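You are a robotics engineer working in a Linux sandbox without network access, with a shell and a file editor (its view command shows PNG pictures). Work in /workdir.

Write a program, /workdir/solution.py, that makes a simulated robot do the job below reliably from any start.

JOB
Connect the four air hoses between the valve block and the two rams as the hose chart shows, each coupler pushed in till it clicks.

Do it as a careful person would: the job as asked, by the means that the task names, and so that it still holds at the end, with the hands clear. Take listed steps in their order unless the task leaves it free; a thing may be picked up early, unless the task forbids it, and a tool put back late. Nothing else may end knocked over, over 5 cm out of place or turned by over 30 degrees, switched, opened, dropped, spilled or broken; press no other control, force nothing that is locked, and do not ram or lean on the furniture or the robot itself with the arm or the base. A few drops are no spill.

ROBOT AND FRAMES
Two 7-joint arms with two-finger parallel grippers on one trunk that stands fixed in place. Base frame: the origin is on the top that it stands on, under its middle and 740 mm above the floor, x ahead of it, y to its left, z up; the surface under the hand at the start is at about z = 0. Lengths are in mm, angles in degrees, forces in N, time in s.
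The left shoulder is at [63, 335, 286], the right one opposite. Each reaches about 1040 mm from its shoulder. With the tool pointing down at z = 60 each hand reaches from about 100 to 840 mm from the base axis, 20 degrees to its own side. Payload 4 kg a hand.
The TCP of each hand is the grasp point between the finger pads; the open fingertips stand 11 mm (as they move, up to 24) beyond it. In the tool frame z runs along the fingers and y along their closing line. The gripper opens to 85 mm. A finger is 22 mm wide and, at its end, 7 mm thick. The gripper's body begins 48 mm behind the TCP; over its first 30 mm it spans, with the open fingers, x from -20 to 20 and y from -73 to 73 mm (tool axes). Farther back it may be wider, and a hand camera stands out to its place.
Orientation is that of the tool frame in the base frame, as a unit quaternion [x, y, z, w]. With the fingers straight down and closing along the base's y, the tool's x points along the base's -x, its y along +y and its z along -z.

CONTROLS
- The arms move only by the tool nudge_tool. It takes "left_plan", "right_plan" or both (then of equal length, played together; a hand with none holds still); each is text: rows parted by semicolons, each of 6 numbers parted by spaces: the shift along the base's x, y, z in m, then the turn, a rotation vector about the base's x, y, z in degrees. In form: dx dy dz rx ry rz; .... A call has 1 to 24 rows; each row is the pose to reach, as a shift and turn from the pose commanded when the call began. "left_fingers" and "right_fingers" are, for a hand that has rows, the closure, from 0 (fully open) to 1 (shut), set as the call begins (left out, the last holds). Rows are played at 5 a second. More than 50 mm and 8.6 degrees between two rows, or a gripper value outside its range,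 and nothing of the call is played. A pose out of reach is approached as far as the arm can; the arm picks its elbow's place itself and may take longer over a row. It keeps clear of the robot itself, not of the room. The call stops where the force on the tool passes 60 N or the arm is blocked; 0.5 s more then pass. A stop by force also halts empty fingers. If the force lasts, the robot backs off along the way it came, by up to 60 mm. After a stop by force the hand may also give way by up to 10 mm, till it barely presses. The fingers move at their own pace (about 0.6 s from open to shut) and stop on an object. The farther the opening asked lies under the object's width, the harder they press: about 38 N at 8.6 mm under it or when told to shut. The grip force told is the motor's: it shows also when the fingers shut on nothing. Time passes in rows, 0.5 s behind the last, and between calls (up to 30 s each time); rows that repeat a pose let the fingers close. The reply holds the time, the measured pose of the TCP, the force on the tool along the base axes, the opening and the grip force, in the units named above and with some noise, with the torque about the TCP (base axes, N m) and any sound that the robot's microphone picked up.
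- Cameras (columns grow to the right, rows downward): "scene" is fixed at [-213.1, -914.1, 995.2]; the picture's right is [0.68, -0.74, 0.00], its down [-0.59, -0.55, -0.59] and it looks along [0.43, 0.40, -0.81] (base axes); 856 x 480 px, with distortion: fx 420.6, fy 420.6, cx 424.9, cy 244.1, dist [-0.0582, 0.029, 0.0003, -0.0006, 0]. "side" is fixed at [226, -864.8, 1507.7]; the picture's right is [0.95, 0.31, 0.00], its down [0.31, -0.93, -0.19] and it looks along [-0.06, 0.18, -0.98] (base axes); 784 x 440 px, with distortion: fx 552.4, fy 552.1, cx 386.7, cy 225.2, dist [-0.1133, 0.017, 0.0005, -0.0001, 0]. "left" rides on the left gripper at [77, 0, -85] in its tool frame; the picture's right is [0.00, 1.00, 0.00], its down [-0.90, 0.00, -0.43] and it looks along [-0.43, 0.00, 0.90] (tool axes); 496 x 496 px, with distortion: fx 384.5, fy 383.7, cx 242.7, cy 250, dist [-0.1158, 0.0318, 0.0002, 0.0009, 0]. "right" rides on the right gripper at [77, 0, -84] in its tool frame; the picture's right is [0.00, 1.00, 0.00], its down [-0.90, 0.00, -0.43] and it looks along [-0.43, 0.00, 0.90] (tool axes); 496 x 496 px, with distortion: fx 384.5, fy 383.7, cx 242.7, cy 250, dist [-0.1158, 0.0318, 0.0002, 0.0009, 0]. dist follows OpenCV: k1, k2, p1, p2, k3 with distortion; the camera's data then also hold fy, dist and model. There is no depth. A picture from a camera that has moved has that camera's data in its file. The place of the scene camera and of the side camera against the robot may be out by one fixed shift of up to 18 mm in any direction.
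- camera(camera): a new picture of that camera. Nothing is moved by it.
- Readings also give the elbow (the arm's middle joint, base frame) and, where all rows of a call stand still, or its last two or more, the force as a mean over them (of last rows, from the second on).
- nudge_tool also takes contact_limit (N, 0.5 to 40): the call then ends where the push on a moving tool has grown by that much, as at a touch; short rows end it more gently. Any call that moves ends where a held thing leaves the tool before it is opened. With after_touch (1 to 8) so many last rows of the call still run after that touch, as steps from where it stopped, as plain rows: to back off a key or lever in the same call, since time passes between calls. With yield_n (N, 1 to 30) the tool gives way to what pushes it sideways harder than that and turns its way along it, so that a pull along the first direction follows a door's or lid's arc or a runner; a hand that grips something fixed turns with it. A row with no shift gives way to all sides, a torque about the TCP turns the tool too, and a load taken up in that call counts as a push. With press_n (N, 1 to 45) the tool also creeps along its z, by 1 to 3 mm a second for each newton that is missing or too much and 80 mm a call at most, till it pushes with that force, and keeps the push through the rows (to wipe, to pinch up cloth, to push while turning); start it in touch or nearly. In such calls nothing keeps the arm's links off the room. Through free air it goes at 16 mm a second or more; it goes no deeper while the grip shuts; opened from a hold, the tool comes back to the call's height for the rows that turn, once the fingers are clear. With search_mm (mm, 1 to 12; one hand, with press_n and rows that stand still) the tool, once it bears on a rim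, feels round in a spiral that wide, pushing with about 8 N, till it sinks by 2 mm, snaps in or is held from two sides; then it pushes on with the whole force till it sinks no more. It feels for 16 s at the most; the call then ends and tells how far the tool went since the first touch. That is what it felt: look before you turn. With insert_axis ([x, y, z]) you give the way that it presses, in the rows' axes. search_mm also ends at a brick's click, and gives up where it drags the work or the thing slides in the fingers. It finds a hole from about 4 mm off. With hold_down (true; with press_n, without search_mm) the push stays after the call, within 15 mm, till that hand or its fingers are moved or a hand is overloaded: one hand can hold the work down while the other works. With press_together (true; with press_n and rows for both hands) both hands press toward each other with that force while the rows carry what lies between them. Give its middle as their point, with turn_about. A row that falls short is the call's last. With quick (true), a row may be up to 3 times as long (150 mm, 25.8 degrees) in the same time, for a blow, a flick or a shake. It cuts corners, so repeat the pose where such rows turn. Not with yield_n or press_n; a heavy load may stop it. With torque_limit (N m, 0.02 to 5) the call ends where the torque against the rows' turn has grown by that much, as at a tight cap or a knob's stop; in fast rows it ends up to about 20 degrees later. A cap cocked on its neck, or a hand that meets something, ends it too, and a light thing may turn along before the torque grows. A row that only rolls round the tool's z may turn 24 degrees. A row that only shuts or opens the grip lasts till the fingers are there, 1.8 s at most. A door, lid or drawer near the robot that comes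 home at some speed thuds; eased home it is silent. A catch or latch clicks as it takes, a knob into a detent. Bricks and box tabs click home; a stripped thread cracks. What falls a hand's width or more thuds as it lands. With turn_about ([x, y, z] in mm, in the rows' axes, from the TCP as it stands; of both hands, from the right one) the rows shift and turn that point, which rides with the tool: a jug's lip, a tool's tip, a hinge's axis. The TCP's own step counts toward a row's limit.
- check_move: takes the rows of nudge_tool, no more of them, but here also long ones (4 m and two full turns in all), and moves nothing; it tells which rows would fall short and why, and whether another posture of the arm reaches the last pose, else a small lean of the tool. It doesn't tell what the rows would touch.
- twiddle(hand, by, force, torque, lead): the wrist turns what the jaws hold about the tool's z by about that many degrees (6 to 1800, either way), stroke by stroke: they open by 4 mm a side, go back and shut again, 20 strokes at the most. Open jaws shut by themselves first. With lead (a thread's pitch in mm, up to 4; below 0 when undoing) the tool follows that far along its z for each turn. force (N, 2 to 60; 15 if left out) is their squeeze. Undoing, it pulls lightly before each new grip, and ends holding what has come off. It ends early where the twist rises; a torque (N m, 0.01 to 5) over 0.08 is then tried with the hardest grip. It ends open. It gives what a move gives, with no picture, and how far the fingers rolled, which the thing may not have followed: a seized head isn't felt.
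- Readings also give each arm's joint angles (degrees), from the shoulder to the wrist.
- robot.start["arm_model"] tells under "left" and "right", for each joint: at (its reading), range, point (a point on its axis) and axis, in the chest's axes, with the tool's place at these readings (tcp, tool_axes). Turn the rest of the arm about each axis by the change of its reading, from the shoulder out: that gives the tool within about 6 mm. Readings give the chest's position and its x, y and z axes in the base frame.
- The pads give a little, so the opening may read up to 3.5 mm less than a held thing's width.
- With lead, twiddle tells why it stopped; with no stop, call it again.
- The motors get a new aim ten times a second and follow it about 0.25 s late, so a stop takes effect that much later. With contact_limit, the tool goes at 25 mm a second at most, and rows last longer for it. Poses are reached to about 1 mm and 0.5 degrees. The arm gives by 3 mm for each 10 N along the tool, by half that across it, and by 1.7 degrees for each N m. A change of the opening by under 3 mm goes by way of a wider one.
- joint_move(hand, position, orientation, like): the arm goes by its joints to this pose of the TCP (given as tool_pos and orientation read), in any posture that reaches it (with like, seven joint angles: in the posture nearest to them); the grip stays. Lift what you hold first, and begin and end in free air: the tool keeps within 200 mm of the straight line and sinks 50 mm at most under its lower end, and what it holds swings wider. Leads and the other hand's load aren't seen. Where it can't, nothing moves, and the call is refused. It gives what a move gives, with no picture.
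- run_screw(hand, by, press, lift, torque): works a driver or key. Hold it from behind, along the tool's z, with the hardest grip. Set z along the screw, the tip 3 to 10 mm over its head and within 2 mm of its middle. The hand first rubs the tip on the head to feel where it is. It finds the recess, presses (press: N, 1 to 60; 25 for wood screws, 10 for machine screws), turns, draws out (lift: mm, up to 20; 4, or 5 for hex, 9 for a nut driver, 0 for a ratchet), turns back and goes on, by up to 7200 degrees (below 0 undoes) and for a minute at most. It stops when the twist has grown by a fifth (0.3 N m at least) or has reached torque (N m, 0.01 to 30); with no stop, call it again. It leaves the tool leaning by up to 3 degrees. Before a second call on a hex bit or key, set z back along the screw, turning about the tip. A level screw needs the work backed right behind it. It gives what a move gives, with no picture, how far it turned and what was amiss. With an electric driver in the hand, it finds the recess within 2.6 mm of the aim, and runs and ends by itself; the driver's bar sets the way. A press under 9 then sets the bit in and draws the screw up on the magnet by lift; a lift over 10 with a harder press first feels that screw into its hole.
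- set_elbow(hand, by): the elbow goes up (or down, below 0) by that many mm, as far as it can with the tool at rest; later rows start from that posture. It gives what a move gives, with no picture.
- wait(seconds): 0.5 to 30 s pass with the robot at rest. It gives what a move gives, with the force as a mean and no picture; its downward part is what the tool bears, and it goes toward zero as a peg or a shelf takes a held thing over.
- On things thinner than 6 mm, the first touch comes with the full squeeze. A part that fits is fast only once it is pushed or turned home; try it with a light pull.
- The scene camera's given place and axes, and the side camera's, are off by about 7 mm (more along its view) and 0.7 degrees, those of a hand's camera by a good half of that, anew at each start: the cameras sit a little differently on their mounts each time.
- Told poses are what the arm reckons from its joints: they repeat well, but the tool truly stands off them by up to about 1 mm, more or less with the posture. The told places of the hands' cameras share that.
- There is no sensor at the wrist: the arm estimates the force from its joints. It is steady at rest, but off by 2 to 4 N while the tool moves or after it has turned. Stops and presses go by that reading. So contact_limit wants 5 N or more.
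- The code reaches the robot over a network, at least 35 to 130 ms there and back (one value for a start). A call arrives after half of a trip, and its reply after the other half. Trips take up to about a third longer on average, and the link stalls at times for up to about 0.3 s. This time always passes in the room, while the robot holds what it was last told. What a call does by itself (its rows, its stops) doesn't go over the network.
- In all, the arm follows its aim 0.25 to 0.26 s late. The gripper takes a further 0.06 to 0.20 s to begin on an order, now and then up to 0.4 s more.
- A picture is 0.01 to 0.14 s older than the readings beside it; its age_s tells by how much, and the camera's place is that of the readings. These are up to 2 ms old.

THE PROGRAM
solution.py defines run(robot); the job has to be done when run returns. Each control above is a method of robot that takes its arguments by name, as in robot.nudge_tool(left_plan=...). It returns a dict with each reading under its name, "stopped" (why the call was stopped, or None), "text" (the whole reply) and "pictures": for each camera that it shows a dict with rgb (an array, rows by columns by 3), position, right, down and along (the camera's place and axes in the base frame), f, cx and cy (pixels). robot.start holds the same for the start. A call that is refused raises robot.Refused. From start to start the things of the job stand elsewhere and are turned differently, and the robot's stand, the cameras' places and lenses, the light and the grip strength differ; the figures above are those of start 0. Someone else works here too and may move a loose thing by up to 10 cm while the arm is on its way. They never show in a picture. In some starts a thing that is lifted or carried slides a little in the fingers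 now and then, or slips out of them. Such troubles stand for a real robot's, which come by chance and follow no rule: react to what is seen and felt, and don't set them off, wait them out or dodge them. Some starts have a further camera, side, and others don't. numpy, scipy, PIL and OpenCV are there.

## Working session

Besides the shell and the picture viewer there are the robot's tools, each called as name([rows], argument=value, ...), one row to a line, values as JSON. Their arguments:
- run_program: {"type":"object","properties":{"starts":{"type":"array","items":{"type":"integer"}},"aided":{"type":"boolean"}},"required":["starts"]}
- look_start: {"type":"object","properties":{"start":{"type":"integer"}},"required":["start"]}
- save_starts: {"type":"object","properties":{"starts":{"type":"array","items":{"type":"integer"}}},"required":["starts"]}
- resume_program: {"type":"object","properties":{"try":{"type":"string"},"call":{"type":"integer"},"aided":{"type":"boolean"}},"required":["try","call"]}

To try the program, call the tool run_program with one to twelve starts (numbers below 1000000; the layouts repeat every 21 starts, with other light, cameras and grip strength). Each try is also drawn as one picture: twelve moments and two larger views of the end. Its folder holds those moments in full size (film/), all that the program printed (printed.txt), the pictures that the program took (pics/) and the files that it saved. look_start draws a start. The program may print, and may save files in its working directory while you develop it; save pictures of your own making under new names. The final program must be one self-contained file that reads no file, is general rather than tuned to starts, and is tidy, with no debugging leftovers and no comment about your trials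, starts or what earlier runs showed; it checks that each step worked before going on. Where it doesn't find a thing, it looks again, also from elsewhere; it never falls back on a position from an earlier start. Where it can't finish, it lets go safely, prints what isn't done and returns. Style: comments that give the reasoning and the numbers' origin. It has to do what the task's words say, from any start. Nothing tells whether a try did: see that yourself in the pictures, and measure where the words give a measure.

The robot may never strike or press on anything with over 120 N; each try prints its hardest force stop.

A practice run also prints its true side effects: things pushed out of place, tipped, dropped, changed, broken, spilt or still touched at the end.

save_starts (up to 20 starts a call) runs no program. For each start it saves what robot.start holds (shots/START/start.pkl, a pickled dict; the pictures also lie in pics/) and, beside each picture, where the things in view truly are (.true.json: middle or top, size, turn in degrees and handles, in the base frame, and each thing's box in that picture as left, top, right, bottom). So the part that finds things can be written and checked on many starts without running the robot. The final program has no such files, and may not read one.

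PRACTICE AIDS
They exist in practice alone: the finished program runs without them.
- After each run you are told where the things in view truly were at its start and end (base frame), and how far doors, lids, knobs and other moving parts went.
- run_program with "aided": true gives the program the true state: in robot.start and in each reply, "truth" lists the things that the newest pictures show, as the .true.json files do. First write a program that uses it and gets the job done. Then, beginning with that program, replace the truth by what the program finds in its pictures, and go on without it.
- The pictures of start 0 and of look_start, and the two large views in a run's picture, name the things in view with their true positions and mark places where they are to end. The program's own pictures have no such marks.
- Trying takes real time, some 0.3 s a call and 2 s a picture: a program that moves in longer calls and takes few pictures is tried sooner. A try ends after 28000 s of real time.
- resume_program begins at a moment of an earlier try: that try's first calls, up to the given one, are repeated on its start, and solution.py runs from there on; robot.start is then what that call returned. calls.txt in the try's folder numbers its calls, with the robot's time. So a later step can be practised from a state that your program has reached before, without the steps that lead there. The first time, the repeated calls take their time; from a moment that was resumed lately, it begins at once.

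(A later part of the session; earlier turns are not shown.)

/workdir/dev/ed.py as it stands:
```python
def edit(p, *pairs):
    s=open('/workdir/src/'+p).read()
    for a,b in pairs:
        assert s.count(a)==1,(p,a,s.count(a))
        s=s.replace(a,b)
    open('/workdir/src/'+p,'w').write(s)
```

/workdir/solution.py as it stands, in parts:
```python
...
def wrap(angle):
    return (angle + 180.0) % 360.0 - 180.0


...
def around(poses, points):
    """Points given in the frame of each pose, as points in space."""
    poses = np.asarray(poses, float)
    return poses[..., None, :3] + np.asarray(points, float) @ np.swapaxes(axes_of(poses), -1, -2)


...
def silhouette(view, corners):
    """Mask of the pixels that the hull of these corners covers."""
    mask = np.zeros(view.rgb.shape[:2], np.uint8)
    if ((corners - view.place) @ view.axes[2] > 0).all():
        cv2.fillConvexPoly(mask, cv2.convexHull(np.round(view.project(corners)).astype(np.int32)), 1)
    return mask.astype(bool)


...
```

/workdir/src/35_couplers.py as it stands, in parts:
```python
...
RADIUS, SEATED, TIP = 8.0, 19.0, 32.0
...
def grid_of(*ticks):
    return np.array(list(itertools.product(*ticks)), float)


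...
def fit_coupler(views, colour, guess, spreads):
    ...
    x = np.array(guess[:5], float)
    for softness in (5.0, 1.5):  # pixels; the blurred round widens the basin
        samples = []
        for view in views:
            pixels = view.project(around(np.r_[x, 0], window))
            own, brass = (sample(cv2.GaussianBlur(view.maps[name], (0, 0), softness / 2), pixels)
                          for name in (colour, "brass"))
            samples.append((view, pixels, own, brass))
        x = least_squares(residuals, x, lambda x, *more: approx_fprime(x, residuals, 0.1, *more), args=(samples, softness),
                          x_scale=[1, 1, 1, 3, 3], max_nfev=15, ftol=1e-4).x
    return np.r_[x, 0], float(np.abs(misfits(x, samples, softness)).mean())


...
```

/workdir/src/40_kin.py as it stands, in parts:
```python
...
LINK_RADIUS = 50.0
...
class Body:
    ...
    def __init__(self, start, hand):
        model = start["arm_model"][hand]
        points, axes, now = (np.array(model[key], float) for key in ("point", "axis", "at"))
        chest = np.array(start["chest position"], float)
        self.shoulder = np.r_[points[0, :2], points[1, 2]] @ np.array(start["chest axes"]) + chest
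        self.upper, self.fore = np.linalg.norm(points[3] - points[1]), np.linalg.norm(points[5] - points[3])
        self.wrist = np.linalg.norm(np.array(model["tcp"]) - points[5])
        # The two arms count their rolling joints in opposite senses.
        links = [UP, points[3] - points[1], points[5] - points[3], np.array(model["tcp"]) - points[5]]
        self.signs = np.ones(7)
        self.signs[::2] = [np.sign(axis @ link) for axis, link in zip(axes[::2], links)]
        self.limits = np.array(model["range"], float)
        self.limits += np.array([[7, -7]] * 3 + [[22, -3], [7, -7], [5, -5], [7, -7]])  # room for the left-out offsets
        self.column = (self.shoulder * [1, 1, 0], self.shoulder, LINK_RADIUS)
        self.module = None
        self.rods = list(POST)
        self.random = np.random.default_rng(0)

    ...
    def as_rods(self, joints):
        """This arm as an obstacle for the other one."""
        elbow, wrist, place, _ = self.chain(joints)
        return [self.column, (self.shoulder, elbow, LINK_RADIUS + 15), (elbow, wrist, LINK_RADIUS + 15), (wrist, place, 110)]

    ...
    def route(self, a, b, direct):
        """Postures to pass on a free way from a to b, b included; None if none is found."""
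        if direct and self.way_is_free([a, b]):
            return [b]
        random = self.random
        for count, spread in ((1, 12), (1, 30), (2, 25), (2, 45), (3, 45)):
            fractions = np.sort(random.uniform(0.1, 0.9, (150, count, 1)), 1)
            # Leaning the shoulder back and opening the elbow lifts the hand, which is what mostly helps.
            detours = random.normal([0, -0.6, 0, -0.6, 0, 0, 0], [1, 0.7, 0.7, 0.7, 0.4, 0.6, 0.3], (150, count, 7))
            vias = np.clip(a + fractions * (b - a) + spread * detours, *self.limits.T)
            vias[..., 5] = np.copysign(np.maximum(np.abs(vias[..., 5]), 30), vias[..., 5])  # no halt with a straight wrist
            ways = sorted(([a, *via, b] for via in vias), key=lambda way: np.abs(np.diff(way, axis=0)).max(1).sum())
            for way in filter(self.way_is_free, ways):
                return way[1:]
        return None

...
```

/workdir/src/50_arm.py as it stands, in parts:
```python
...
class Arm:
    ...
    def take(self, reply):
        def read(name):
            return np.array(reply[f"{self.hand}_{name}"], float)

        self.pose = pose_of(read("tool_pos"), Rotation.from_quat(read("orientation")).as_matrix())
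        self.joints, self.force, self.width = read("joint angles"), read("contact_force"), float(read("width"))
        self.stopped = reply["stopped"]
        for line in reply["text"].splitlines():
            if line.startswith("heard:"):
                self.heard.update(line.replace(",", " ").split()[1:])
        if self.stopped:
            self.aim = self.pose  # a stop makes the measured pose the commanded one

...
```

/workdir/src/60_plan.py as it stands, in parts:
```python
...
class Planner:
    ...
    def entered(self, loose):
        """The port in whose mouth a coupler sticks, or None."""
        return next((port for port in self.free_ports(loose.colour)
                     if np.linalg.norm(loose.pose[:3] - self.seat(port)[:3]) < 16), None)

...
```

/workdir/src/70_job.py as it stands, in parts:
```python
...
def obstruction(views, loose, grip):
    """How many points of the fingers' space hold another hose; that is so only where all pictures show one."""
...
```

```bash
cd /workdir; cat src/60_plan.py
```

```text
# ------------------------------------------------------------------ planning a coupler's way

OPENING = 27.0       # 5.5 mm on either side of a coupler, and still clear of the next port's one
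ROLLS = (0, 5, -5, 9, -9)  # rolled farther, the pads would not reach below a coupler's middle
HOVER = 85.0         # from here the camera sees a coupler whole, and the fingers clear the hoses' bows
LENGTHS = {"blue": 367.0, "green": 426.0, "orange": 387.0, "yellow": 387.0}  # between the couplers' middles
BEND = 75.0          # how far before its port a hose turns aside; 68 mm of its length are then used up
BOW = 195.0          # how far a connected hose stands out from the ports
LAYING = 55.0        # a hose bent farther from its port's axis does not stay where it is laid

# Something to grip: a coupler or, with a lead, the hose itself that far short of its coupler.
Loose = collections.namedtuple("Loose", "colour pose lead", defaults=[0])
# port is None in a plan that only shifts a coupler to a better place.
Plan = collections.namedtuple("Plan", "cost port roll held run")


def grip_on(coupler, pitch, roll):
    """The hand's pose for taking a coupler."""
    pose = np.r_[coupler[:4], coupler[4] + pitch, roll]
    # Pitched, the pads hold by their lower corners, which belong on the sleeve.
    pose[:3] += 8 * np.sin(np.radians(max(pitch, 0))) * heading(coupler[3])
    # The fingertips' corners stay 1 mm above what the coupler lies on.
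    corners = around(pose, grid_of((-11, 11), (-OPENING / 2 - 7, OPENING / 2 + 7), [-6.3]))
    return backed_off(pose, max(coupler[2] - RADIUS + 1 - corners[:, 2].min(), 0) / axes_of(pose)[2, 2])


def relative(pose, base):
    return pose_from((pose[:3] - base[:3]) @ axes_of(base), axes_of(base).T @ axes_of(pose))


def with_yaw(pose, yaw):
    """The same pose with its yaw counted in the same turn as this one."""
    return np.r_[pose[:3], yaw + wrap(pose[3] - yaw), pose[4:]]


def gap_to(hoses, but=None):
    """A function that gives the level distance of points from the hoses of all colours but one."""
    tree = cKDTree(np.vstack([points[:, :2] for name, points in hoses.items() if name != but] + [[[1e4, 1e4]]]))
    return lambda points: tree.query(np.asarray(points)[..., :2])[0]


class Planner:
    """Chooses how to grip a coupler, where to take it, and by which way.  Costs only rank the choices."""

    def __init__(self, body, module, pairs, plugged):
        self.body, self.module, self.pairs, self.plugged = body, module, pairs, plugged

    def free_ports(self, colour):
        return [port for port in self.pairs[colour] if port not in self.plugged]

    def under_bows(self, points, also=None):
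        """How far (0 to 1) points lie within the bows of the connected hoses, and of this one more."""
        points, depth = self.module.local(points) * [1, 1, 0], -np.inf
        for colour in COLOURS:
            if colour == also or not self.free_ports(colour):
                ends = PORT_Y[list(self.pairs[colour])]
                radius = max(np.ptp(ends) / 2, 55)  # a hose bends no tighter
                depth = np.maximum(depth, radius - segment_distance(points, [0, ends.mean(), 0],
                                                                    [radius - BOW, ends.mean(), 0]))
        return ramp(depth, -30, 0)

    def trapped(self, loose, also=None):
        """The cost of lifting a hose within a bow that lies over it: it winds round the bow and may catch."""
        return 30 * self.under_bows(loose.pose[:3], also) * (len(self.free_ports(loose.colour)) == 2)

    def at_port(self, port, held, roll, short=0.0, high=0.0):
        """The hand's pose that puts a coupler, held thus, `short` before its seat and `high` above it."""
        axes = axes_of([0, 0, 0, self.module.yaw, 0, roll]) @ axes_of(np.r_[held[:5], 0]).T
        return pose_from(self.module.world([-SEATED - short, PORT_Y[port], PORT_Z + high]) - axes @ held[:3], axes)

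    def seat(self, port):
        return self.at_port(port, np.zeros(6), 0)

    def approach(self, port, held, roll):
        """Poses for the look before the port, for the aim, for the push and for leaving."""
        seat = self.at_port(port, held, roll)
        return [self.at_port(port, held, roll, 34, 60), self.at_port(port, held, roll, 22), seat, backed_off(seat, 70)]

    def partner(self, colour, port):
        return sum(self.pairs[colour]) - port

    def grips(self, coupler, pitches=(0, 7, -5, 14, 22, 30), rolls=ROLLS):
        """(cost, pose) of the grips that the arm can take.

        The pitch stays the same at the port, where the module leaves no room for less than -5.
        """
        options = [(abs(pitch) / 5 + roll ** 2 / 13, grip_on(coupler, pitch, roll))
                   for pitch in pitches for roll in rolls]
        able = self.body.can_take([backed_off(pose, lift) for lift in (0, HOVER) for _, pose in options])
        return sorted(itertools.compress(options, able.reshape(2, -1).all(0)), key=lambda option: option[0])

    def rolls(self, port, held):
        """(cost, roll) for the port; near the arm's own column the hand has to lean aside."""
        rolls = np.array([0, 9, -9, 17, -17, 25, -25, 33, -33, 41, -41])
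        able = self.body.can_take([pose for roll in rolls for pose in self.approach(port, held, roll)])
        return [(abs(roll) / 12, roll) for roll in rolls[able.reshape(len(rolls), -1).all(1)][:3]]

    def tail(self, colour, port, side, angle):
        """The pose of a hose's free end that lies this far to one side (1 is left) of its port's axis."""
        yaw = self.module.yaw + 180 - side * angle
        place = self.module.world([-BEND, PORT_Y[port], RADIUS]) + (LENGTHS[colour] - 82) * heading(yaw)
        return np.r_[place, yaw - side * 15, 0, 0]

    @functools.cache
    def finishing_cost(self, colour, port, side):
        """How hard the second end will be, if the first goes into this port and the hose is laid to this side."""
        costs = []
        for angle in (LAYING - 25, LAYING - 10, LAYING + 3):  # the springy hose straightens by about 10 degrees
            tail = self.tail(colour, port, side, angle)
            line = np.linspace(self.seat(port)[:3], tail[:3], 12)
            post = min(segment_distance(line, a, b).min() - r for a, b, r in [*self.body.rods, self.body.column])
            plan = post > 10 and self.cheapest(self.connections(Loose(colour, tail), [self.partner(colour, port)], {}),
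                                               np.zeros(7), limit=25)
            costs.append(plan.cost if plan else 25)
        return np.dot(costs, [0.25, 0.55, 0.2])

    def layings(self, colour, port, hoses):
        """(cost, yaw) for laying a hose toward its first port from either side.

        Its free end then lies beyond the finished bows and short of the table's edge (360 mm).
        """
        gap = gap_to(hoses, but=colour)
        for side in (1, -1):
            ends = [self.tail(colour, port, side, angle)[:3] for angle in (LAYING - 15, LAYING - 5, LAYING + 5)]
            crowded = ramp(-gap(ends), -80, -25).mean()
            yield self.finishing_cost(colour, port, side) + 20 * crowded, self.module.yaw - side * LAYING

    def hanging_ways(self, hover, ready, colour, port, yaw):
        """Ways for a hose's first end: up till the hose hangs free, round, and down along a line."""
        free, pitch = LENGTHS[colour] - 25, ready[4]  # lifted this high, the other end leaves the table
        bend = self.module.world([-BEND, PORT_Y[port], 0])
        x, y, _ = self.module.local(hover[:3])
        # The hanging end trails 150 mm behind the hand; it must not come over the module.
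        top = self.module.world([min(x, -115, 150 * np.cos(np.radians(hover[3] - self.module.yaw)) - 60), y, 0])
        out = (top - self.body.shoulder) * [1, 1, 0]
        top -= unit(out) * max(np.linalg.norm(out) - 460, 0)  # the arm reaches less far up there
        outer = bend - 240 * heading(yaw)
        inner = self.module.world([-125, self.module.local(outer)[1], 0])
        # It has to pass over the bows, which are up to 55 mm high.
        for (cost, above), turn in itertools.product(((0, 65), (1.5, 45), (4, 25), (10, 5)),
                                                     wrap(yaw - hover[3]) + np.array([0, 360, -360])):
            if abs(turn) > 290:
                continue
            before, after, end = hover[3], hover[3] + turn, with_yaw(ready, hover[3] + turn)
            # Turning near the module keeps the hanging end farthest from the table's edge.
            turns = [(2, [(outer, before)]), (2.5, [])]
            if np.abs(wrap(np.linspace(before, after, 20) - self.module.yaw)).max() < 125:
                turns += [(0, [(inner, after)]), (0.5, [(inner, before), (inner, after)])]
            # This slope drags the end as it lands, and so keeps the hose from curling under.
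            down = [np.r_[bend - run * heading(yaw) + (free - drop) * UP, after, pitch, 0]
                    for run, drop in ((220, 0), (140, 65), (60, 155))]
            lasts = (down[2], np.r_[down[2][:5], end[5]], np.r_[bend[:2], 220, end[3:]])
            for (more, places), (rank, last) in itertools.product(turns, enumerate(lasts)):
                high = [np.r_[place[:2], free + above, facing, pitch, 0]
                        for place, facing in [(top, before), *places, (outer, after)]]
                yield cost + more + rank + abs(turn) / 90, [*high, *down[:2], last, end]

    def bowing_ways(self, hover, ready, colour, port):
        """Ways for the second end, turning so that the hose makes a plain bow between the ports."""
        anchor = self.seat(self.partner(colour, port))
        side = np.sign(PORT_Y[port] - PORT_Y[self.partner(colour, port)])
        natural = -side * 180 - wrap(hover[3] - self.module.yaw - 180)
        for cost, turn in ((0, natural), (20, natural + side * 360)):
            end = with_yaw(ready, hover[3] + turn)
            if abs(natural) < 175:  # it lies on the port's side already
                middle = hover + [0.45, 0.45, 0.5, 0.6, 0.5, 0.5] * (end - hover)
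                middle[:3] += 30 * side * self.module.axes[:, 1]
                yield cost, [middle, end]
                for more, lift in ((1, 60), (2, 120)):  # higher up the hand can pass nearer to its shoulder
                    yield cost + more, [middle + np.r_[lift * UP, 0, 0, 0], end]
            # Passing over its first port, the hose is held up, so that its slack cannot fall into a loop.
            for (more, taut), (rank, shares) in itertools.product(
                    ((2, 0.72), (3, 0.6), (3, 0.8)), enumerate(([0.4, 0.85], [0.15, 0.6], [0.7, 1.0]))):
                middles = hover + np.c_[[0.35, 0.8], [0.35, 0.8], [0, 0], shares, [0.3, 0.6], [0.3, 0.6]] * (end - hover)
                level = np.linalg.norm(middles[:, :2] - anchor[:2], axis=1)
                middles[:, 2] = PORT_Z + np.sqrt(np.maximum((taut * LENGTHS[colour]) ** 2 - level ** 2, 80 ** 2))
                yield cost + more + rank, [*middles, end]

    def connections(self, loose, ports, hoses):
        """(cost, port, roll, held, waypoints) of the ways that plug a coupler in."""
        layings = {port: list(self.layings(loose.colour, port, hoses)) for port in ports if len(ports) == 2}
        for grip_cost, grip in self.grips(loose.pose)[:6]:
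            held, hover = relative(loose.pose, grip), backed_off(grip, HOVER)
            for port in ports:
                for roll_cost, roll in self.rolls(port, held):
                    ready, *rest = self.approach(port, held, roll)
                    ways = self.bowing_ways(hover, ready, loose.colour, port) if len(ports) == 1 else [
                        (cost + more, way) for cost, yaw in layings[port]
                        for more, way in self.hanging_ways(hover, ready, loose.colour, port, yaw)]
                    for cost, way in ways:
                        way = [hover, grip, hover, *way, *(with_yaw(pose, way[-1][3]) for pose in rest)]
                        yield grip_cost + roll_cost + cost, port, roll, held, way

    def pushes(self, loose, *_):
        """The same for a coupler that was left in the mouth of its port."""
        port, held = self.entered(loose), np.zeros(6)
        for cost, roll in self.rolls(port, held):
            grip = np.r_[loose.pose[:5], roll]
            rest = [with_yaw(pose, grip[3]) for pose in self.approach(port, held, roll)[2:]]
            yield cost, port, roll, held, [backed_off(grip, HOVER), grip, grip, grip, *rest]

    def entered(self, loose):
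        """The port in whose mouth a coupler sticks, or None."""
        return next((port for port in self.free_ports(loose.colour)
                     if np.linalg.norm(loose.pose[:3] - self.seat(port)[:3]) < 16), None)

    def shifts(self, loose, ports, hoses):
        """The same for the ways that draw an awkward coupler to a place where it is easily taken."""
        yaw = loose.pose[3]
        places = self.module.world(grid_of(range(-300, -80, 30), range(-480, 481, 30), [RADIUS]))
        moves = places - loose.pose[:3] - loose.lead * heading(yaw)
        distance = np.linalg.norm(moves, axis=1)
        if len(ports) == 1:  # the end can only swing about its port
            out = places - self.module.world([-BEND, PORT_Y[self.partner(loose.colour, ports[0])], 0])
            slack = LENGTHS[loose.colour] - 80 - np.linalg.norm(out, axis=1)
            costs = np.where(slack < 0, np.inf, slack / 5)  # a taut hose would pull its other end out
        else:  # pulled, the hose follows; pushed, it would buckle
            out = 150 * heading(yaw) + moves * (moves @ heading(yaw) > 0)[:, None]
            costs = np.maximum(-moves @ heading(yaw), 0) / 25 + 20 * self.under_bows(places)
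        goals = np.c_[places, yaw + wrap(np.degrees(np.arctan2(out[:, 1], out[:, 0])) - yaw), np.zeros((len(places), 2))]
        costs += distance / 70 + 12 * ramp(-gap_to(hoses, but=loose.colour)(places), -55, -20)
        inward = np.c_[unit((self.body.shoulder - places) * [1, 1, 0]), np.zeros((len(goals), 3))]
        easy = (distance > 45) & (costs < 25)
        easy[easy] = self.body.can_take((goals + 25 * inward)[easy]) & self.body.can_take((goals - 40 * inward)[easy])
        # A thin hose is only caught by fingertips that both reach the table.
        grips = self.grips(loose.pose, (0, 10, -10, 20, -20, 30, -30, -40), (0,) if loose.lead else ROLLS)
        costs += 16 if loose.lead or not grips or grips[0][0] > 2.5 else 36  # no gain if it is easy already
        if len(ports) == 2:  # the laying is still to come
            costs += min(cost for port in ports for cost, _ in self.layings(loose.colour, port, hoses))
        for (grip_cost, grip), k in itertools.product(grips[:6], sorted(np.flatnonzero(easy), key=costs.take)[:15]):
            held, hover, pitch = relative(loose.pose, grip), backed_off(grip, HOVER), grip[4] - loose.pose[4]
            goal = goals[k] - np.r_[loose.lead * heading(goals[k, 3]), 0, 0, 0]
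            # Set down by a hand that is pitched less, the coupler stands aslant and needs more height.
            for less, lift in itertools.product({0, pitch / 2}, (0, 110)):
                down = grip_on(goal, pitch - less, 0) + np.r_[(4 + abs(less) / 2) * UP, 0, 0, 0]
                above = backed_off(down, HOVER)
                middle = (hover + above) / 2 + np.r_[lift * UP, 0, 0, 0]
                yield (grip_cost / 2 + costs[k] + abs(less) / 8 + lift / 100, None, 0, held,
                       [hover, grip, hover, middle, above, down, down, above])

    def cheapest(self, options, joints, here=None, limit=np.inf):
        """The best Plan among options that the arm can follow, if it costs less than the limit; else None."""
        options = sorted((option for option in options if option[0] < limit), key=lambda option: option[0])
        takeable, best, tries, found = functools.cache(lambda *pose: self.body.can_take([pose])[0]), None, 0, 0
        for cost, port, roll, held, way in options[:2000]:
            if cost > limit or found == 4 or tries == 120:
                break
            if all(takeable(*pose) for pose in way):
                start = way[0] if here is None else with_yaw(here, way[0][3])
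                run = self.body.plan([start, *way], joints, from_here=here is not None)
                tries, found = tries + 1, found + (run is not None)
                if run is not None and cost + run.cost / 4 < limit:
                    limit = cost + run.cost / 4
                    best = Plan(limit, port, roll, held, run)
        return best

    def plan(self, loose, hoses, joints, here=None, limit=np.inf):
        """The best Plan for something to grip, or None.

        Its waypoints are: start, hover, grip, lift, the way ..., and the four of the approach.
        """
        ports = self.free_ports(loose.colour)
        if loose.lead:
            kinds = [self.shifts]
        else:
            kinds = [self.connections, self.shifts] if self.entered(loose) is None else [self.pushes]
        best = None
        for kind in kinds:
            best = self.cheapest(kind(loose, ports, hoses), joints, here, best.cost if best else limit) or best
        return best
```

```bash
cd /workdir; sed -n 1,270p src/70_job.py
```

```text
# ------------------------------------------------------------------ the job

SAFE_HEIGHT = 420.0  # the chart, the tallest thing on the table, ends at 365
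ROUNDS = 26          # eight couplers, and twice as many more for shifts and setbacks
# In the frame of the hand's pose: what the fingers sweep as they come down and shut, and what they would enclose.
BESIDE = grid_of(np.arange(-12, 13, 3), np.r_[-22:-11:2, 12:23:2], np.arange(-4, 45, 4))
FINGER_SPACE = np.vstack([BESIDE, grid_of(np.arange(-12, 28, 3), np.arange(-9, 10, 3), np.arange(12, 45, 4))])


def same_place(a, b):
    """Whether two sightings are of one coupler; two that point opposite ways may lie side by side."""
    return np.linalg.norm(a[:2] - b[:2]) < (14 if abs(wrap(a[3] - b[3])) > 120 else 25)


def obstruction(views, loose, grip):
    """How many points of the fingers' space hold another hose; that is so only where all pictures show one."""
    points, seen = around(grip, FINGER_SPACE), []
    for view in views:
        others = np.max([view.maps[name] for name in (*COLOURS, "brass") if name != loose.colour], 0)
        others *= view.maps[loose.colour] < 0.2
        others *= ~silhouette(view, around(loose.pose, grid_of((-15, TIP + 2), (-9.5, 9.5), (-7, 7)))) | bool(loose.lead)
        seen.append(view.sample(others, points))
    return int((np.min(seen, 0) > 0.5).sum())


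class Job:
    def __init__(self, robot):
        self.robot = robot
        self.arms = [Arm(robot, hand) for hand in ("left", "right")]
        self.arm = self.module = self.pairs = self.planner = None
        self.plugged = set()
        self.tried = []  # what was gripped, or was to be, since a coupler last went into a port
        self.doubtful = {}  # port: colour of the couplers that sit in a port whose catch may not have taken
        self.last_resort = False  # nothing lies free, so the fingers feel their way in between the hoses

    # -------------------------------------------------------------- getting to know the place

    def take_arm(self, place):
        """Choose the arm that is nearer to a place, and fold the other one away on its own side."""
        self.arm, idle = sorted(self.arms, key=lambda arm: np.linalg.norm(arm.body.shoulder - place))
        idle.body.rods = POST + self.arm.body.as_rods(self.arm.joints)
        spot = (idle.body.shoulder * [1, 1, 0] + 290 * heading(20 * np.sign(idle.body.shoulder[1]))
                + (SAFE_HEIGHT + 30) * UP)
        if np.linalg.norm(idle.pose[:3] - spot) > 20 and not idle.visit(
                [np.r_[spot, yaw, 0, 0] for yaw in range(0, 360, 45)]):
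            raise Setback("the idle arm could not be parked")
        self.arm.body.rods = POST + idle.body.as_rods(idle.joints)

    def look_at(self, module, target, distances, tilts, turns=(0, 25, -25), calibrated=True):
        """A hand picture of a point in the module's frame, the first choices preferred; None if out of reach."""
        choices = [view_pose(module.world(target), distance, module.yaw + turn, tilt, roll)
                   for roll in (0, 18, -18) for turn in turns for distance in distances for tilt in tilts]
        return self.arm.look(calibrated) if self.arm.visit(choices) else None

    def confirm_module(self, guess):
        """Look down on a guess.  It is the module if it looks so and the chart behind it can be read."""
        self.take_arm(guess.origin)
        module = None
        for target in ([80, 0, 140], [140, 0, 200], [140, -110, 200], [140, 110, 200]):
            view = self.look_at(module or guess, target, (540, 480), (24, 14))
            if view is None:
                continue
            if module is None:
                score, module = find_module(view, open_fingers(view), guess.origin, 200)
                print("module", score, module and (module.origin, module.yaw))  # dbg
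                if score < 0.6:
                    return False
            self.pairs = read_chart(view, module)
            if self.pairs is not None:
                self.module = self.arm.body.module = module
                return True
        return False

    def find_the_module(self):
        for arm in self.arms:
            arm.line(np.r_[arm.pose[:2], max(arm.pose[2], SAFE_HEIGHT), arm.pose[3:]], opening=85)
        fixed = [name for name in ("scene", "side") if name in self.robot.start["pictures"]]
        pictures = self.robot.start["pictures"]
        for _ in range(3):
            guesses = [guess for name in fixed for guess in module_guesses(View(pictures[name]))]
            for _, guess in sorted(guesses, key=lambda guess: -guess[0])[:4]:
                with contextlib.suppress(Setback):
                    if self.confirm_module(guess):
                        return
            # The arms stand elsewhere now, and hide other things.
            pictures = {name: self.robot.camera(camera=name)["pictures"][name] for name in fixed}
        raise Setback("the module and its chart were not found")

    def measure_ports(self):
        """Sight the ports from several sides; that gives the module's place and the camera's error."""
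        views = []
        for distances in ((230, 280), (300, 340), (200, 250)):
            for left, turn, tilt in ((-190, 30, 35), (-60, -35, 30), (0, 0, 40), (60, 35, 45), (190, -30, 35)):
                view = self.look_at(self.module, [0, left, PORT_Z], distances, (tilt, tilt - 10),
                                    (turn, turn + 15, turn - 15), calibrated=False)
                views += [view] if view else []
            module, error = self.module, np.zeros(6)
            for reach in (18, 5):
                sightings = [(index, port, see_port(view.corrected(error), module, port, reach))
                             for index, view in enumerate(views) for port in range(8)]
                sightings = [sighting for sighting in sightings if sighting[2] is not None]
                module, error, misses = fit_module(views, sightings, module)
            print(module.origin, module.yaw, error, [(i, k, round(float(m), 1)) for (i, k, _), m in zip(sightings, misses)])  # dbg
            good = [port for (_, port, _), miss in zip(sightings, misses) if miss < 1.5]
            if len(good) >= 12 and len(set(good)) >= 7:
                self.module = self.arm.body.module = module
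                self.arm.camera_error = error
                self.planner = Planner(self.arm.body, module, self.pairs, self.plugged)
                return
        raise Setback("the ports could not be measured")

    # -------------------------------------------------------------- the hoses on the table

    def keep_hoses(self, view):
        """Blank the module and the chart out of a picture's colour maps."""
        pixels = np.indices(view.rgb.shape[:2]).transpose(1, 2, 0)[..., ::-1]
        x, y, _ = np.moveaxis(self.module.local(view.at_height(pixels, 0)), -1, 0)
        other = ndimage.binary_dilation(module_silhouette(view, self.module)) | (x > 90) | (np.abs(y) > 680)
        view.maps = {name: image * ~other for name, image in view.maps.items()}
        return view

    def sights_in(self, view, colour):
        """(doubt, Loose) of a colour's couplers in a picture, without those that are plugged in."""
        for score, pose in spot_couplers(view, colour):
            # The more nearly a coupler is seen from above, the less its unknown height matters.
            doubt = np.linalg.norm(pose[:2] - view.place[:2]) / 3000 - score
            for port in self.pairs[colour]:
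                seat = self.planner.seat(port)
                if np.linalg.norm(view.at_height(view.project(pose[:3]), PORT_Z) - seat[:3]) < 18:
                    if port not in self.plugged:
                        yield doubt, Loose(colour, seat)
                    break
            else:
                yield doubt, Loose(colour, pose)

    def surveys(self):
        """The loose couplers and each hose's points on the table, from ever more pictures."""
        sights, hoses = [], {colour: np.zeros((0, 3)) for colour in COLOURS}
        # The later rows look behind the arm's column, over the table's edge and close to the module.
        for x, lefts in ((-190, (330, 0, -330)), (-280, (480, -100, -440)), (-70, (420, 140, -140, -420))):
            for left in sorted(lefts, reverse=self.module.local(self.arm.pose[:3])[1] > 0):
                view = self.look_at(self.module, [x, left, 0], (520, 450), (0, 12), (0, 35, -35, 70, -70))
                if view is not None:
                    self.keep_hoses(view)
                    for colour in COLOURS:
                        sights += self.sights_in(view, colour)
                        pixels = np.argwhere(view.maps[colour] > 0.6)[:, ::-1]
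                        hoses[colour] = np.vstack([hoses[colour], view.at_height(pixels, HOSE_RADIUS)])
            couplers = []
            for _, loose in sorted(sights, key=lambda sight: sight[0]):
                others = [other.pose for other in couplers if other.colour == loose.colour]
                if (len(others) < len(self.planner.free_ports(loose.colour))
                        and not any(same_place(loose.pose, other) for other in others)):
                    couplers.append(loose)
            yield couplers, hoses

    def times_tried(self, loose):
        return sum(other.colour == loose.colour and bool(other.lead) == bool(loose.lead)
                   and same_place(other.pose, loose.pose) for other in self.tried)

    def choose(self, couplers, hoses):
        """What to grip next and its plan; None if there is nothing."""
        planner, candidates = self.planner, list(couplers)
        awkward = [3 * min([cost for cost, _ in planner.grips(loose.pose)] + [8]) for loose in couplers]

        def trouble(done):
            """How hard the other hoses are to take by their better end, once this one is connected too."""
            return sum(min((cost + planner.trapped(loose, done) for cost, loose in zip(awkward, couplers)
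                            if loose.colour == colour), default=0) for colour in COLOURS if colour != done)

        for colour in COLOURS:
            ports = planner.free_ports(colour)
            if ports and len(hoses[colour]):
                anchor = hoses[colour].mean(0) if len(ports) == 2 else planner.seat(planner.partner(colour, ports[0]))
                candidates += [Loose(colour, pose, lead) for pose, lead in spot_handles(hoses[colour], anchor)
                               if abs(self.module.local(pose[:3])[1]) < 540]  # farther out lie other things
        gap, ranked = gap_to(hoses), []
        for loose in candidates:
            tried = self.times_tried(loose)
            crowded = np.mean(gap(around(loose.pose, BESIDE * [1, 1.15, 0])) < 1.5) * (loose.pose[2] < PORT_Z)
            cost = (25 * tried + 30 * ramp(crowded, 0.02, 0.12) + planner.trapped(loose)
                    + (20 + loose.lead / 25 if loose.lead else 0))
            # A coupler in the mouth of its port is pushed home first, and a begun hose is finished next.
            # Then comes a hose near the ports whose bow hinders the others least.
            if planner.entered(loose) is not None:
                cost -= 50
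            elif len(planner.free_ports(loose.colour)) == 2:
                cost += 45 - np.median(self.module.local(hoses[loose.colour])[:, 0]) / 40 + trouble(loose.colour) / 2
            if tried < 2:
                ranked.append((cost, loose))
        best, limit = None, np.inf
        for cost, loose in sorted(ranked, key=lambda entry: entry[0]):
            if cost < limit:
                plan = planner.plan(loose, hoses, self.arm.joints, limit=limit - cost)
                print("  ", loose.colour, round(loose.lead), self.module.local(loose.pose[:3]), round(wrap(loose.pose[3] - self.module.yaw)), f"cost {cost:.1f}", plan and (round(float(plan.cost), 1), plan.port, int(plan.roll), plan.held[4:]))  # dbg
                if plan is not None:
                    best, limit = (loose, plan), cost + plan.cost
        return best

    def next_step(self):
        """(loose, plan, hoses) of the next thing to do, or None.  It looks on while a better one may be hidden."""
        self.arm.line(self.arm.aim, opening=85)  # open fingers hide the least
        for port, colour in list(self.doubtful.items()):  # before a pull on its hose can draw it out
            loose = Loose(colour, self.planner.seat(port))
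            plan = self.times_tried(loose) < 2 and self.planner.plan(loose, {}, self.arm.joints)
            if plan:
                return loose, plan, {}
            del self.doubtful[port]
            self.plugged.add(port)  # for now; the last look at the ports will tell
        step = None
        for couplers, hoses in self.surveys():
            choice = self.choose(couplers, hoses)
            step = choice and (*choice, hoses)
            begun = {colour for colour in COLOURS if len(self.planner.free_ports(colour)) == 1}
            if step and (len(couplers) + len(self.plugged) == 8
                         or choice[1].port is not None and begun <= {loose.colour for loose in couplers}):
                break
        return step

    # -------------------------------------------------------------- one coupler

    def measure(self, views, loose):
        """The pose of what is to be gripped, from two close pictures."""
        port = self.planner.entered(loose)
        if port is not None:
            seat = self.planner.seat(port)
            short = short_of_seat(views, loose.colour, seat)
            if short < np.inf:
                return seat - np.r_[short * self.module.axes[:, 0], 0, 0, 0]
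            self.doubtful.pop(port, None)
        views = [self.keep_hoses(view) for view in views]
        pose = (measure_handle(views[1], loose.colour, loose.pose) if loose.lead
                else measure_coupler(views, loose.colour, loose.pose))
        if pose is None:
            raise Setback("it is not where it was seen")
        return pose

    def line_up(self, loose, plan, hoses):
        """Measure what is to be gripped from above and from the hover pose, and plan again from there."""
        arm = self.arm
        for _ in range(3):
            hover, posture = plan.run.poses[0], plan.run.postures[0]
            choices = [view_pose(loose.pose[:3], distance, hover[3] + turn, tilt, roll) for distance in (240, 300)
                       for tilt, roll in ((0, 0), (6, 0), (15, 18), (15, -18), (42, 0)) for turn in (0, 30, -30)]
            if not arm.visit(choices, like=posture):
                raise Setback("it cannot be looked at")
            views = [arm.look()]
            if not arm.travel(posture, hover):
                break
            views.append(arm.look())
            pose = self.measure(views, loose)
            print("measured", pose, "guess", loose.pose)  # dbg
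            near = np.linalg.norm(pose[:2] - loose.pose[:2]) < 25
            loose = loose._replace(pose=pose)
            here = self.planner.plan(loose, hoses, arm.joints, arm.pose, plan.cost + 10) if near else None
            if here is not None:
                grip = here.run.poses[here.run.marks[2]]
                print("taken", obstruction(views, loose, grip), here.port, here.roll, here.held, "way yaws", np.round(wrap(here.run.poses[here.run.marks][:, 3] - self.module.yaw)), "top", here.run.poses[:, 2].max())  # dbg
                if not self.last_resort and self.planner.entered(loose) is None and obstruction(views, loose, grip) > 20:
                    self.tried.append(loose)  # a second look would show the same
                    raise Setback("another hose lies in the fingers' way")
                return here
            plan = self.planner.plan(loose, hoses, arm.joints)
            if plan is None:
                break
        raise Setback("it cannot be reached")

    def check_hold(self, loose):
        width = 2 * (HOSE_RADIUS if loose.lead else RADIUS)
        if not width - 3.5 < self.arm.width < width + 1.5:  # the pads give a little
```

```bash
cd /workdir; sed -n 270,600p src/70_job.py
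```

```text
        if not width - 3.5 < self.arm.width < width + 1.5:  # the pads give a little
            raise Setback("it is not in the fingers")

    def pick_up(self, loose, plan):
        arm = self.arm
        hover, grip, lift = plan.run.poses[plan.run.marks[1:4]]
        arm.line(hover, opening=OPENING, rest=2)
        arm.line(backed_off(grip, 20))
        arm.line(grip, contact_limit=10)
        # What seemed to droop over the table's edge may lie on it after all; then the table stops the fingers.
        if np.linalg.norm(arm.pose[:3] - grip[:3]) > 3.5 + np.clip(RADIUS - grip[2], 0, 6):
            raise Setback("the fingers did not get down beside it")
        arm.set_fingers(0)
        self.check_hold(loose)
        if not arm.line(lift, speed=100):
            raise Setback("it could not be lifted")
        self.check_hold(loose)

    def carry(self, loose, plan):
        arm, (_, poses, postures, marks) = self.arm, plan.run
        start, end = marks[3], marks[-4] + 1
        try:
            # A hose that may catch on a bow is drawn out by feel: lifting a bow by about 35 N unplugs it.
            if self.planner.trapped(loose) > 15:
                start = marks[4]
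                if not arm.line(poses[start], contact_limit=18):
                    raise Setback("it has caught on another hose")
            arm.follow(poses[start:end], postures[start:end])
        except Setback:  # the way back slackens the hose
            self.check_hold(loose)
            here = marks[3] + np.linalg.norm(poses[marks[3]:end, :3] - arm.pose[:3], axis=1).argmin()
            arm.follow(poses[here:marks[3] - 1:-1], postures[here:marks[3] - 1:-1])
            arm.line(poses[marks[2]], contact_limit=10)
            raise
        self.check_hold(loose)

    def put_down(self, plan):
        self.arm.line(plan.run.poses[plan.run.marks[-2]], contact_limit=10)
        self.arm.set_fingers(OPENING)
        self.arm.line(backed_off(self.arm.aim, HOVER), speed=100)

    def see_hold(self, colour, held):
        """The hold to aim by: the coupler may have slid or tipped in the fingers on the way."""
        view = self.arm.look().seen_from(self.arm.pose)
        # The pads fix its side and its yaw.  One picture tells depth poorly, so that is half trusted.
        pose, misfit = fit_coupler([view], colour, held, [3, 0.05, 0.5, 0.3, 10])
        print("held", held, "->", pose, misfit)  # dbg
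        if misfit > 0.15 or (np.abs(pose - held)[[0, 2, 4]] > [6, 3, 12]).any():
            raise Setback("it has slid in the fingers")
        # The hand has room to make up for half of a tilt; once the tip is in, the port does the rest.
        eased = np.r_[pose[:4], (pose[4] + held[4]) / 2, 0]
        return eased + np.r_[TIP * (axes_of(pose) - axes_of(eased))[:, 0], 0, 0, 0]

    def push_home(self, loose, plan, held):
        """Push the coupler into its port till it clicks, and try it with a light pull."""
        arm, (inward, left, _) = self.arm, self.module.axes.T
        seat, mouth = self.planner.at_port(plan.port, held, plan.roll), port_places(self.module)[plan.port]

        def before_seat(short, turn=np.zeros(3)):
            rocked = Rotation.from_rotvec(turn, degrees=True).as_matrix()
            return pose_from(mouth + rocked @ (seat[:3] - mouth) - short * inward, rocked @ axes_of(seat))

        outside = (seat - arm.aim)[:3] @ inward > 22
        if outside:
            arm.line(before_seat(22), speed=80)
        arm.heard.discard("snap")
        # The catch takes at about 12 N, and the arm gives 1 mm for each 2 N.
        arm.line(before_seat(-10), contact_limit=25)
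        if "snap" not in arm.heard and (seat - arm.pose)[:3] @ inward > 7:  # the nipple bears on the rim
            arm.line(before_seat(18), speed=60)
            self.check_hold(loose)
            arm.line(arm.aim, rest=1, press_n=20, search_mm=6, insert_axis=inward.tolist())
            depth = (arm.pose - seat)[:3] @ inward
            aside = (arm.pose - seat)[:3] - depth * inward
            if arm.stopped or depth < -7 or np.linalg.norm(aside) > 6:
                raise Setback("it did not find its port")
            seat[:3] += aside
        # A coupler that stands askew sticks short of the catch; a firmer push with some rocking frees it.
        for turn in (0 * UP, 3 * UP, -3 * UP, 4 * left, -4 * left):
            if "snap" not in arm.heard:
                arm.line(before_seat(-16, turn), speed=40, rest=1)
        short = (seat - arm.pose)[:3] @ inward
        if short > 9:
            raise Setback("it did not go into its port")
        # This makes a pull of about 7 N; the catch lets go at 12 N, as it takes.
        arm.line(before_seat(short + 5.5), speed=40, rest=2)
        self.check_hold(loose)
        held_back = (arm.pose - arm.aim)[:3] @ inward
        print("pull", short, held_back, arm.force @ inward, arm.heard)  # dbg
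        arm.line(before_seat(short - 7), speed=60, rest=1)  # take up the catch's play again
        arm.line(before_seat(short + 0.5), opening=OPENING, rest=3)
        arm.line(backed_off(arm.aim, 70), speed=100)
        # One that only sticks withstands the pull too, so the click is wanted as well.  Let go, the
        # port lines it up for a second push; then either sign will do, as it may have clicked before.
        signs = ["snap" in arm.heard, held_back > 1.5]
        if not (all(signs) if outside else any(signs)):
            self.doubtful[plan.port] = loose.colour
            raise Setback("it did not click in")
        self.doubtful.pop(plan.port, None)
        self.plugged.add(plan.port)

    def let_go(self):
        """Leave whatever state a setback found the hand in, with nothing held and the hand clear."""
        arm, module = self.arm, self.module
        if 3 < arm.width < 22 and arm.aim[2] > 20:
            x, y, z = module.local(arm.aim[:3])
            # Set down nearer to the module, a coupler could not be gripped again.
            arm.line(np.r_[module.world([min(x, -125), y, z]), arm.aim[3:]], contact_limit=12)
            arm.line(np.r_[arm.aim[:2], 20, arm.aim[3:]], contact_limit=10)
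        if arm.width < 22:
            arm.set_fingers(OPENING)
        if arm.aim[2] < HOVER:
            arm.line(backed_off(arm.aim, 70), speed=100)

    def handle(self, loose, plan, hoses):
        """Grip a coupler and plug it in, or only shift it."""
        try:
            plan = self.line_up(loose, plan, hoses)
            self.pick_up(loose, plan)
            self.carry(loose, plan)
            if plan.port is not None:
                self.push_home(loose, plan, self.see_hold(loose.colour, plan.held))
                print(f"{loose.colour} hose: connected to {PORT_NAMES[plan.port]}")
                self.tried, self.last_resort = [], False
                return
            self.put_down(plan)
            print(f"{loose.colour} hose: shifted for a better grip")
        except Setback as setback:
            print(f"{loose.colour} hose: {setback}")
            self.let_go()
        self.tried.append(loose)

    # -------------------------------------------------------------- the whole

    def check_ports(self):
        """Look at the plugged ports, and forget those whose coupler is not seen seated."""
        self.arm.line(self.arm.aim, opening=85)
        self.arm.heard.discard("pop")
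        unseen = {port: colour for colour in COLOURS for port in self.pairs[colour] if port in self.plugged}
        for left, tilt in ((130, 0), (-130, 0), (-150, 15), (0, 15), (150, 15), (220, 0)):
            view = self.look_at(self.module, [-SEATED, left, PORT_Z], (330, 390), (tilt, tilt + 8)) if unseen else None
            for port, colour in list(unseen.items()) if view else []:
                seat = self.planner.seat(port)
                print("  seat", port, view.inside(view.project(seat[:3]), 25) and round(short_of_seat([view], colour, seat), 1))  # dbg
                # The catch has 3 mm of play; a coupler that it does not hold stands 4 mm out or more.
                if view.inside(view.project(seat[:3]), 25) and short_of_seat([view], colour, seat) < 3.3:
                    del unseen[port]
        self.plugged -= set(unseen)
        self.doubtful.update(unseen)

    def connect_all(self):
        for _ in range(ROUNDS):
            try:
                if "pop" in self.arm.heard:  # the sound of a coupler that is pulled out
                    self.check_ports()
                step = self.next_step() if len(self.plugged) < 8 else None
                if step:
                    self.handle(*step)
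                    continue
                before = set(self.plugged)
                self.check_ports()
                if len(self.plugged) == 8 or self.last_resort and self.plugged == before:
                    return
                self.tried, self.last_resort = [], self.plugged == before
            except Setback as setback:
                print(setback)

    def stand_clear(self):
        with contextlib.suppress(Setback):
            self.arm.visit([np.r_[self.module.world([x, y, 350]), self.module.yaw + turn, 0, 0]
                            for x in (-120, -200) for y in (-150, 0, 150) for turn in (0, 60, -60)])


def run(robot):
    job = Job(robot)
    try:
        job.find_the_module()
        job.measure_ports()
    except Setback as setback:
        print(f"Not done, no hose is connected: {setback}.")
        return
    job.connect_all()
    job.stand_clear()
    missing = [f"{colour} hose to {PORT_NAMES[port]}" for colour in COLOURS for port in job.planner.free_ports(colour)]
    print(f"Not done: {', '.join(missing)}." if missing else "All four hoses are connected.")
```

```bash
cd /workdir; cat > /tmp/e1.py <<'EOF'
import sys
sys.path.insert(0,'dev')
from ed import edit
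edit('35_couplers.py',
("""        x = least_squares(residuals, x, lambda x, *more: approx_fprime(x, residuals, 0.1, *more), args=(samples, softness),
                          x_scale=[1, 1, 1, 3, 3], max_nfev=15, ftol=1e-4).x""",
"""        x = least_squares(residuals, x, lambda x, *more: approx_fprime(x, residuals, 0.1, *more),
                          args=(samples, softness), x_scale=[1, 1, 1, 3, 3], max_nfev=15, ftol=1e-4).x"""))
edit('40_kin.py',
("""        points, axes, now = (np.array(model[key], float) for key in ("point", "axis", "at"))""",
"""        points, axes = np.array(model["point"], float), np.array(model["axis"], float)"""),
("""        return [self.column, (self.shoulder, elbow, LINK_RADIUS + 15), (elbow, wrist, LINK_RADIUS + 15), (wrist, place, 110)]""",
"""        radius = LINK_RADIUS + 15
        return [self.column, (self.shoulder, elbow, radius), (elbow, wrist, radius), (wrist, place, 110)]"""),
("""            vias[..., 5] = np.copysign(np.maximum(np.abs(vias[..., 5]), 30), vias[..., 5])  # no halt with a straight wrist
""",
"""            # The robot does not halt with a straight wrist.
            vias[..., 5] = np.copysign(np.maximum(np.abs(vias[..., 5]), 30), vias[..., 5])
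"""))
edit('50_arm.py',
("""        self.joints, self.force, self.width = read("joint angles"), read("contact_force"), float(read("width"))""",
"""        self.joints, self.width = read("joint angles"), float(read("width"))"""))
edit('60_plan.py',
("""                middles = hover + np.c_[[0.35, 0.8], [0.35, 0.8], [0, 0], shares, [0.3, 0.6], [0.3, 0.6]] * (end - hover)
""",
"""                done = np.c_[[0.35, 0.8], [0.35, 0.8], [0, 0], shares, [0.3, 0.6], [0.3, 0.6]]
                middles = hover + done * (end - hover)
"""),
("""        goals = np.c_[places, yaw + wrap(np.degrees(np.arctan2(out[:, 1], out[:, 0])) - yaw), np.zeros((len(places), 2))]
""",
"""        yaws = yaw + wrap(np.degrees(np.arctan2(out[:, 1], out[:, 0])) - yaw)
        goals = np.c_[places, yaws, np.zeros((len(places), 2))]
"""))
edit('70_job.py',
("""        others *= ~silhouette(view, around(loose.pose, grid_of((-15, TIP + 2), (-9.5, 9.5), (-7, 7)))) | bool(loose.lead)
""",
"""        if not loose.lead:
            others *= ~silhouette(view, around(loose.pose, grid_of((-15, TIP + 2), (-9.5, 9.5), (-7, 7))))
"""),
("""                if not self.last_resort and self.planner.entered(loose) is None and obstruction(views, loose, grip) > 20:
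""",
"""                on_table = self.planner.entered(loose) is None
                if on_table and not self.last_resort and obstruction(views, loose, grip) > 20:
"""),
("held_back, arm.force @ inward, arm.heard)", "held_back, arm.heard)"))
EOF
python3 /tmp/e1.py; sh dev/build.sh; sh dev/final.sh; awk 'length>120 {print FILENAME": "FNR": "$0}' solution.py; python3 -m pyflakes solution.py 2>&1 | head; grep -n "force" solution.py; grep -n "open(\|truth\|dbg" solution.py
```

```text
1686 /workdir/solution.py
python3.13: No module named pyflakes
9:Lengths are in mm, angles in degrees, forces in N.  The table top is z = 0.
```

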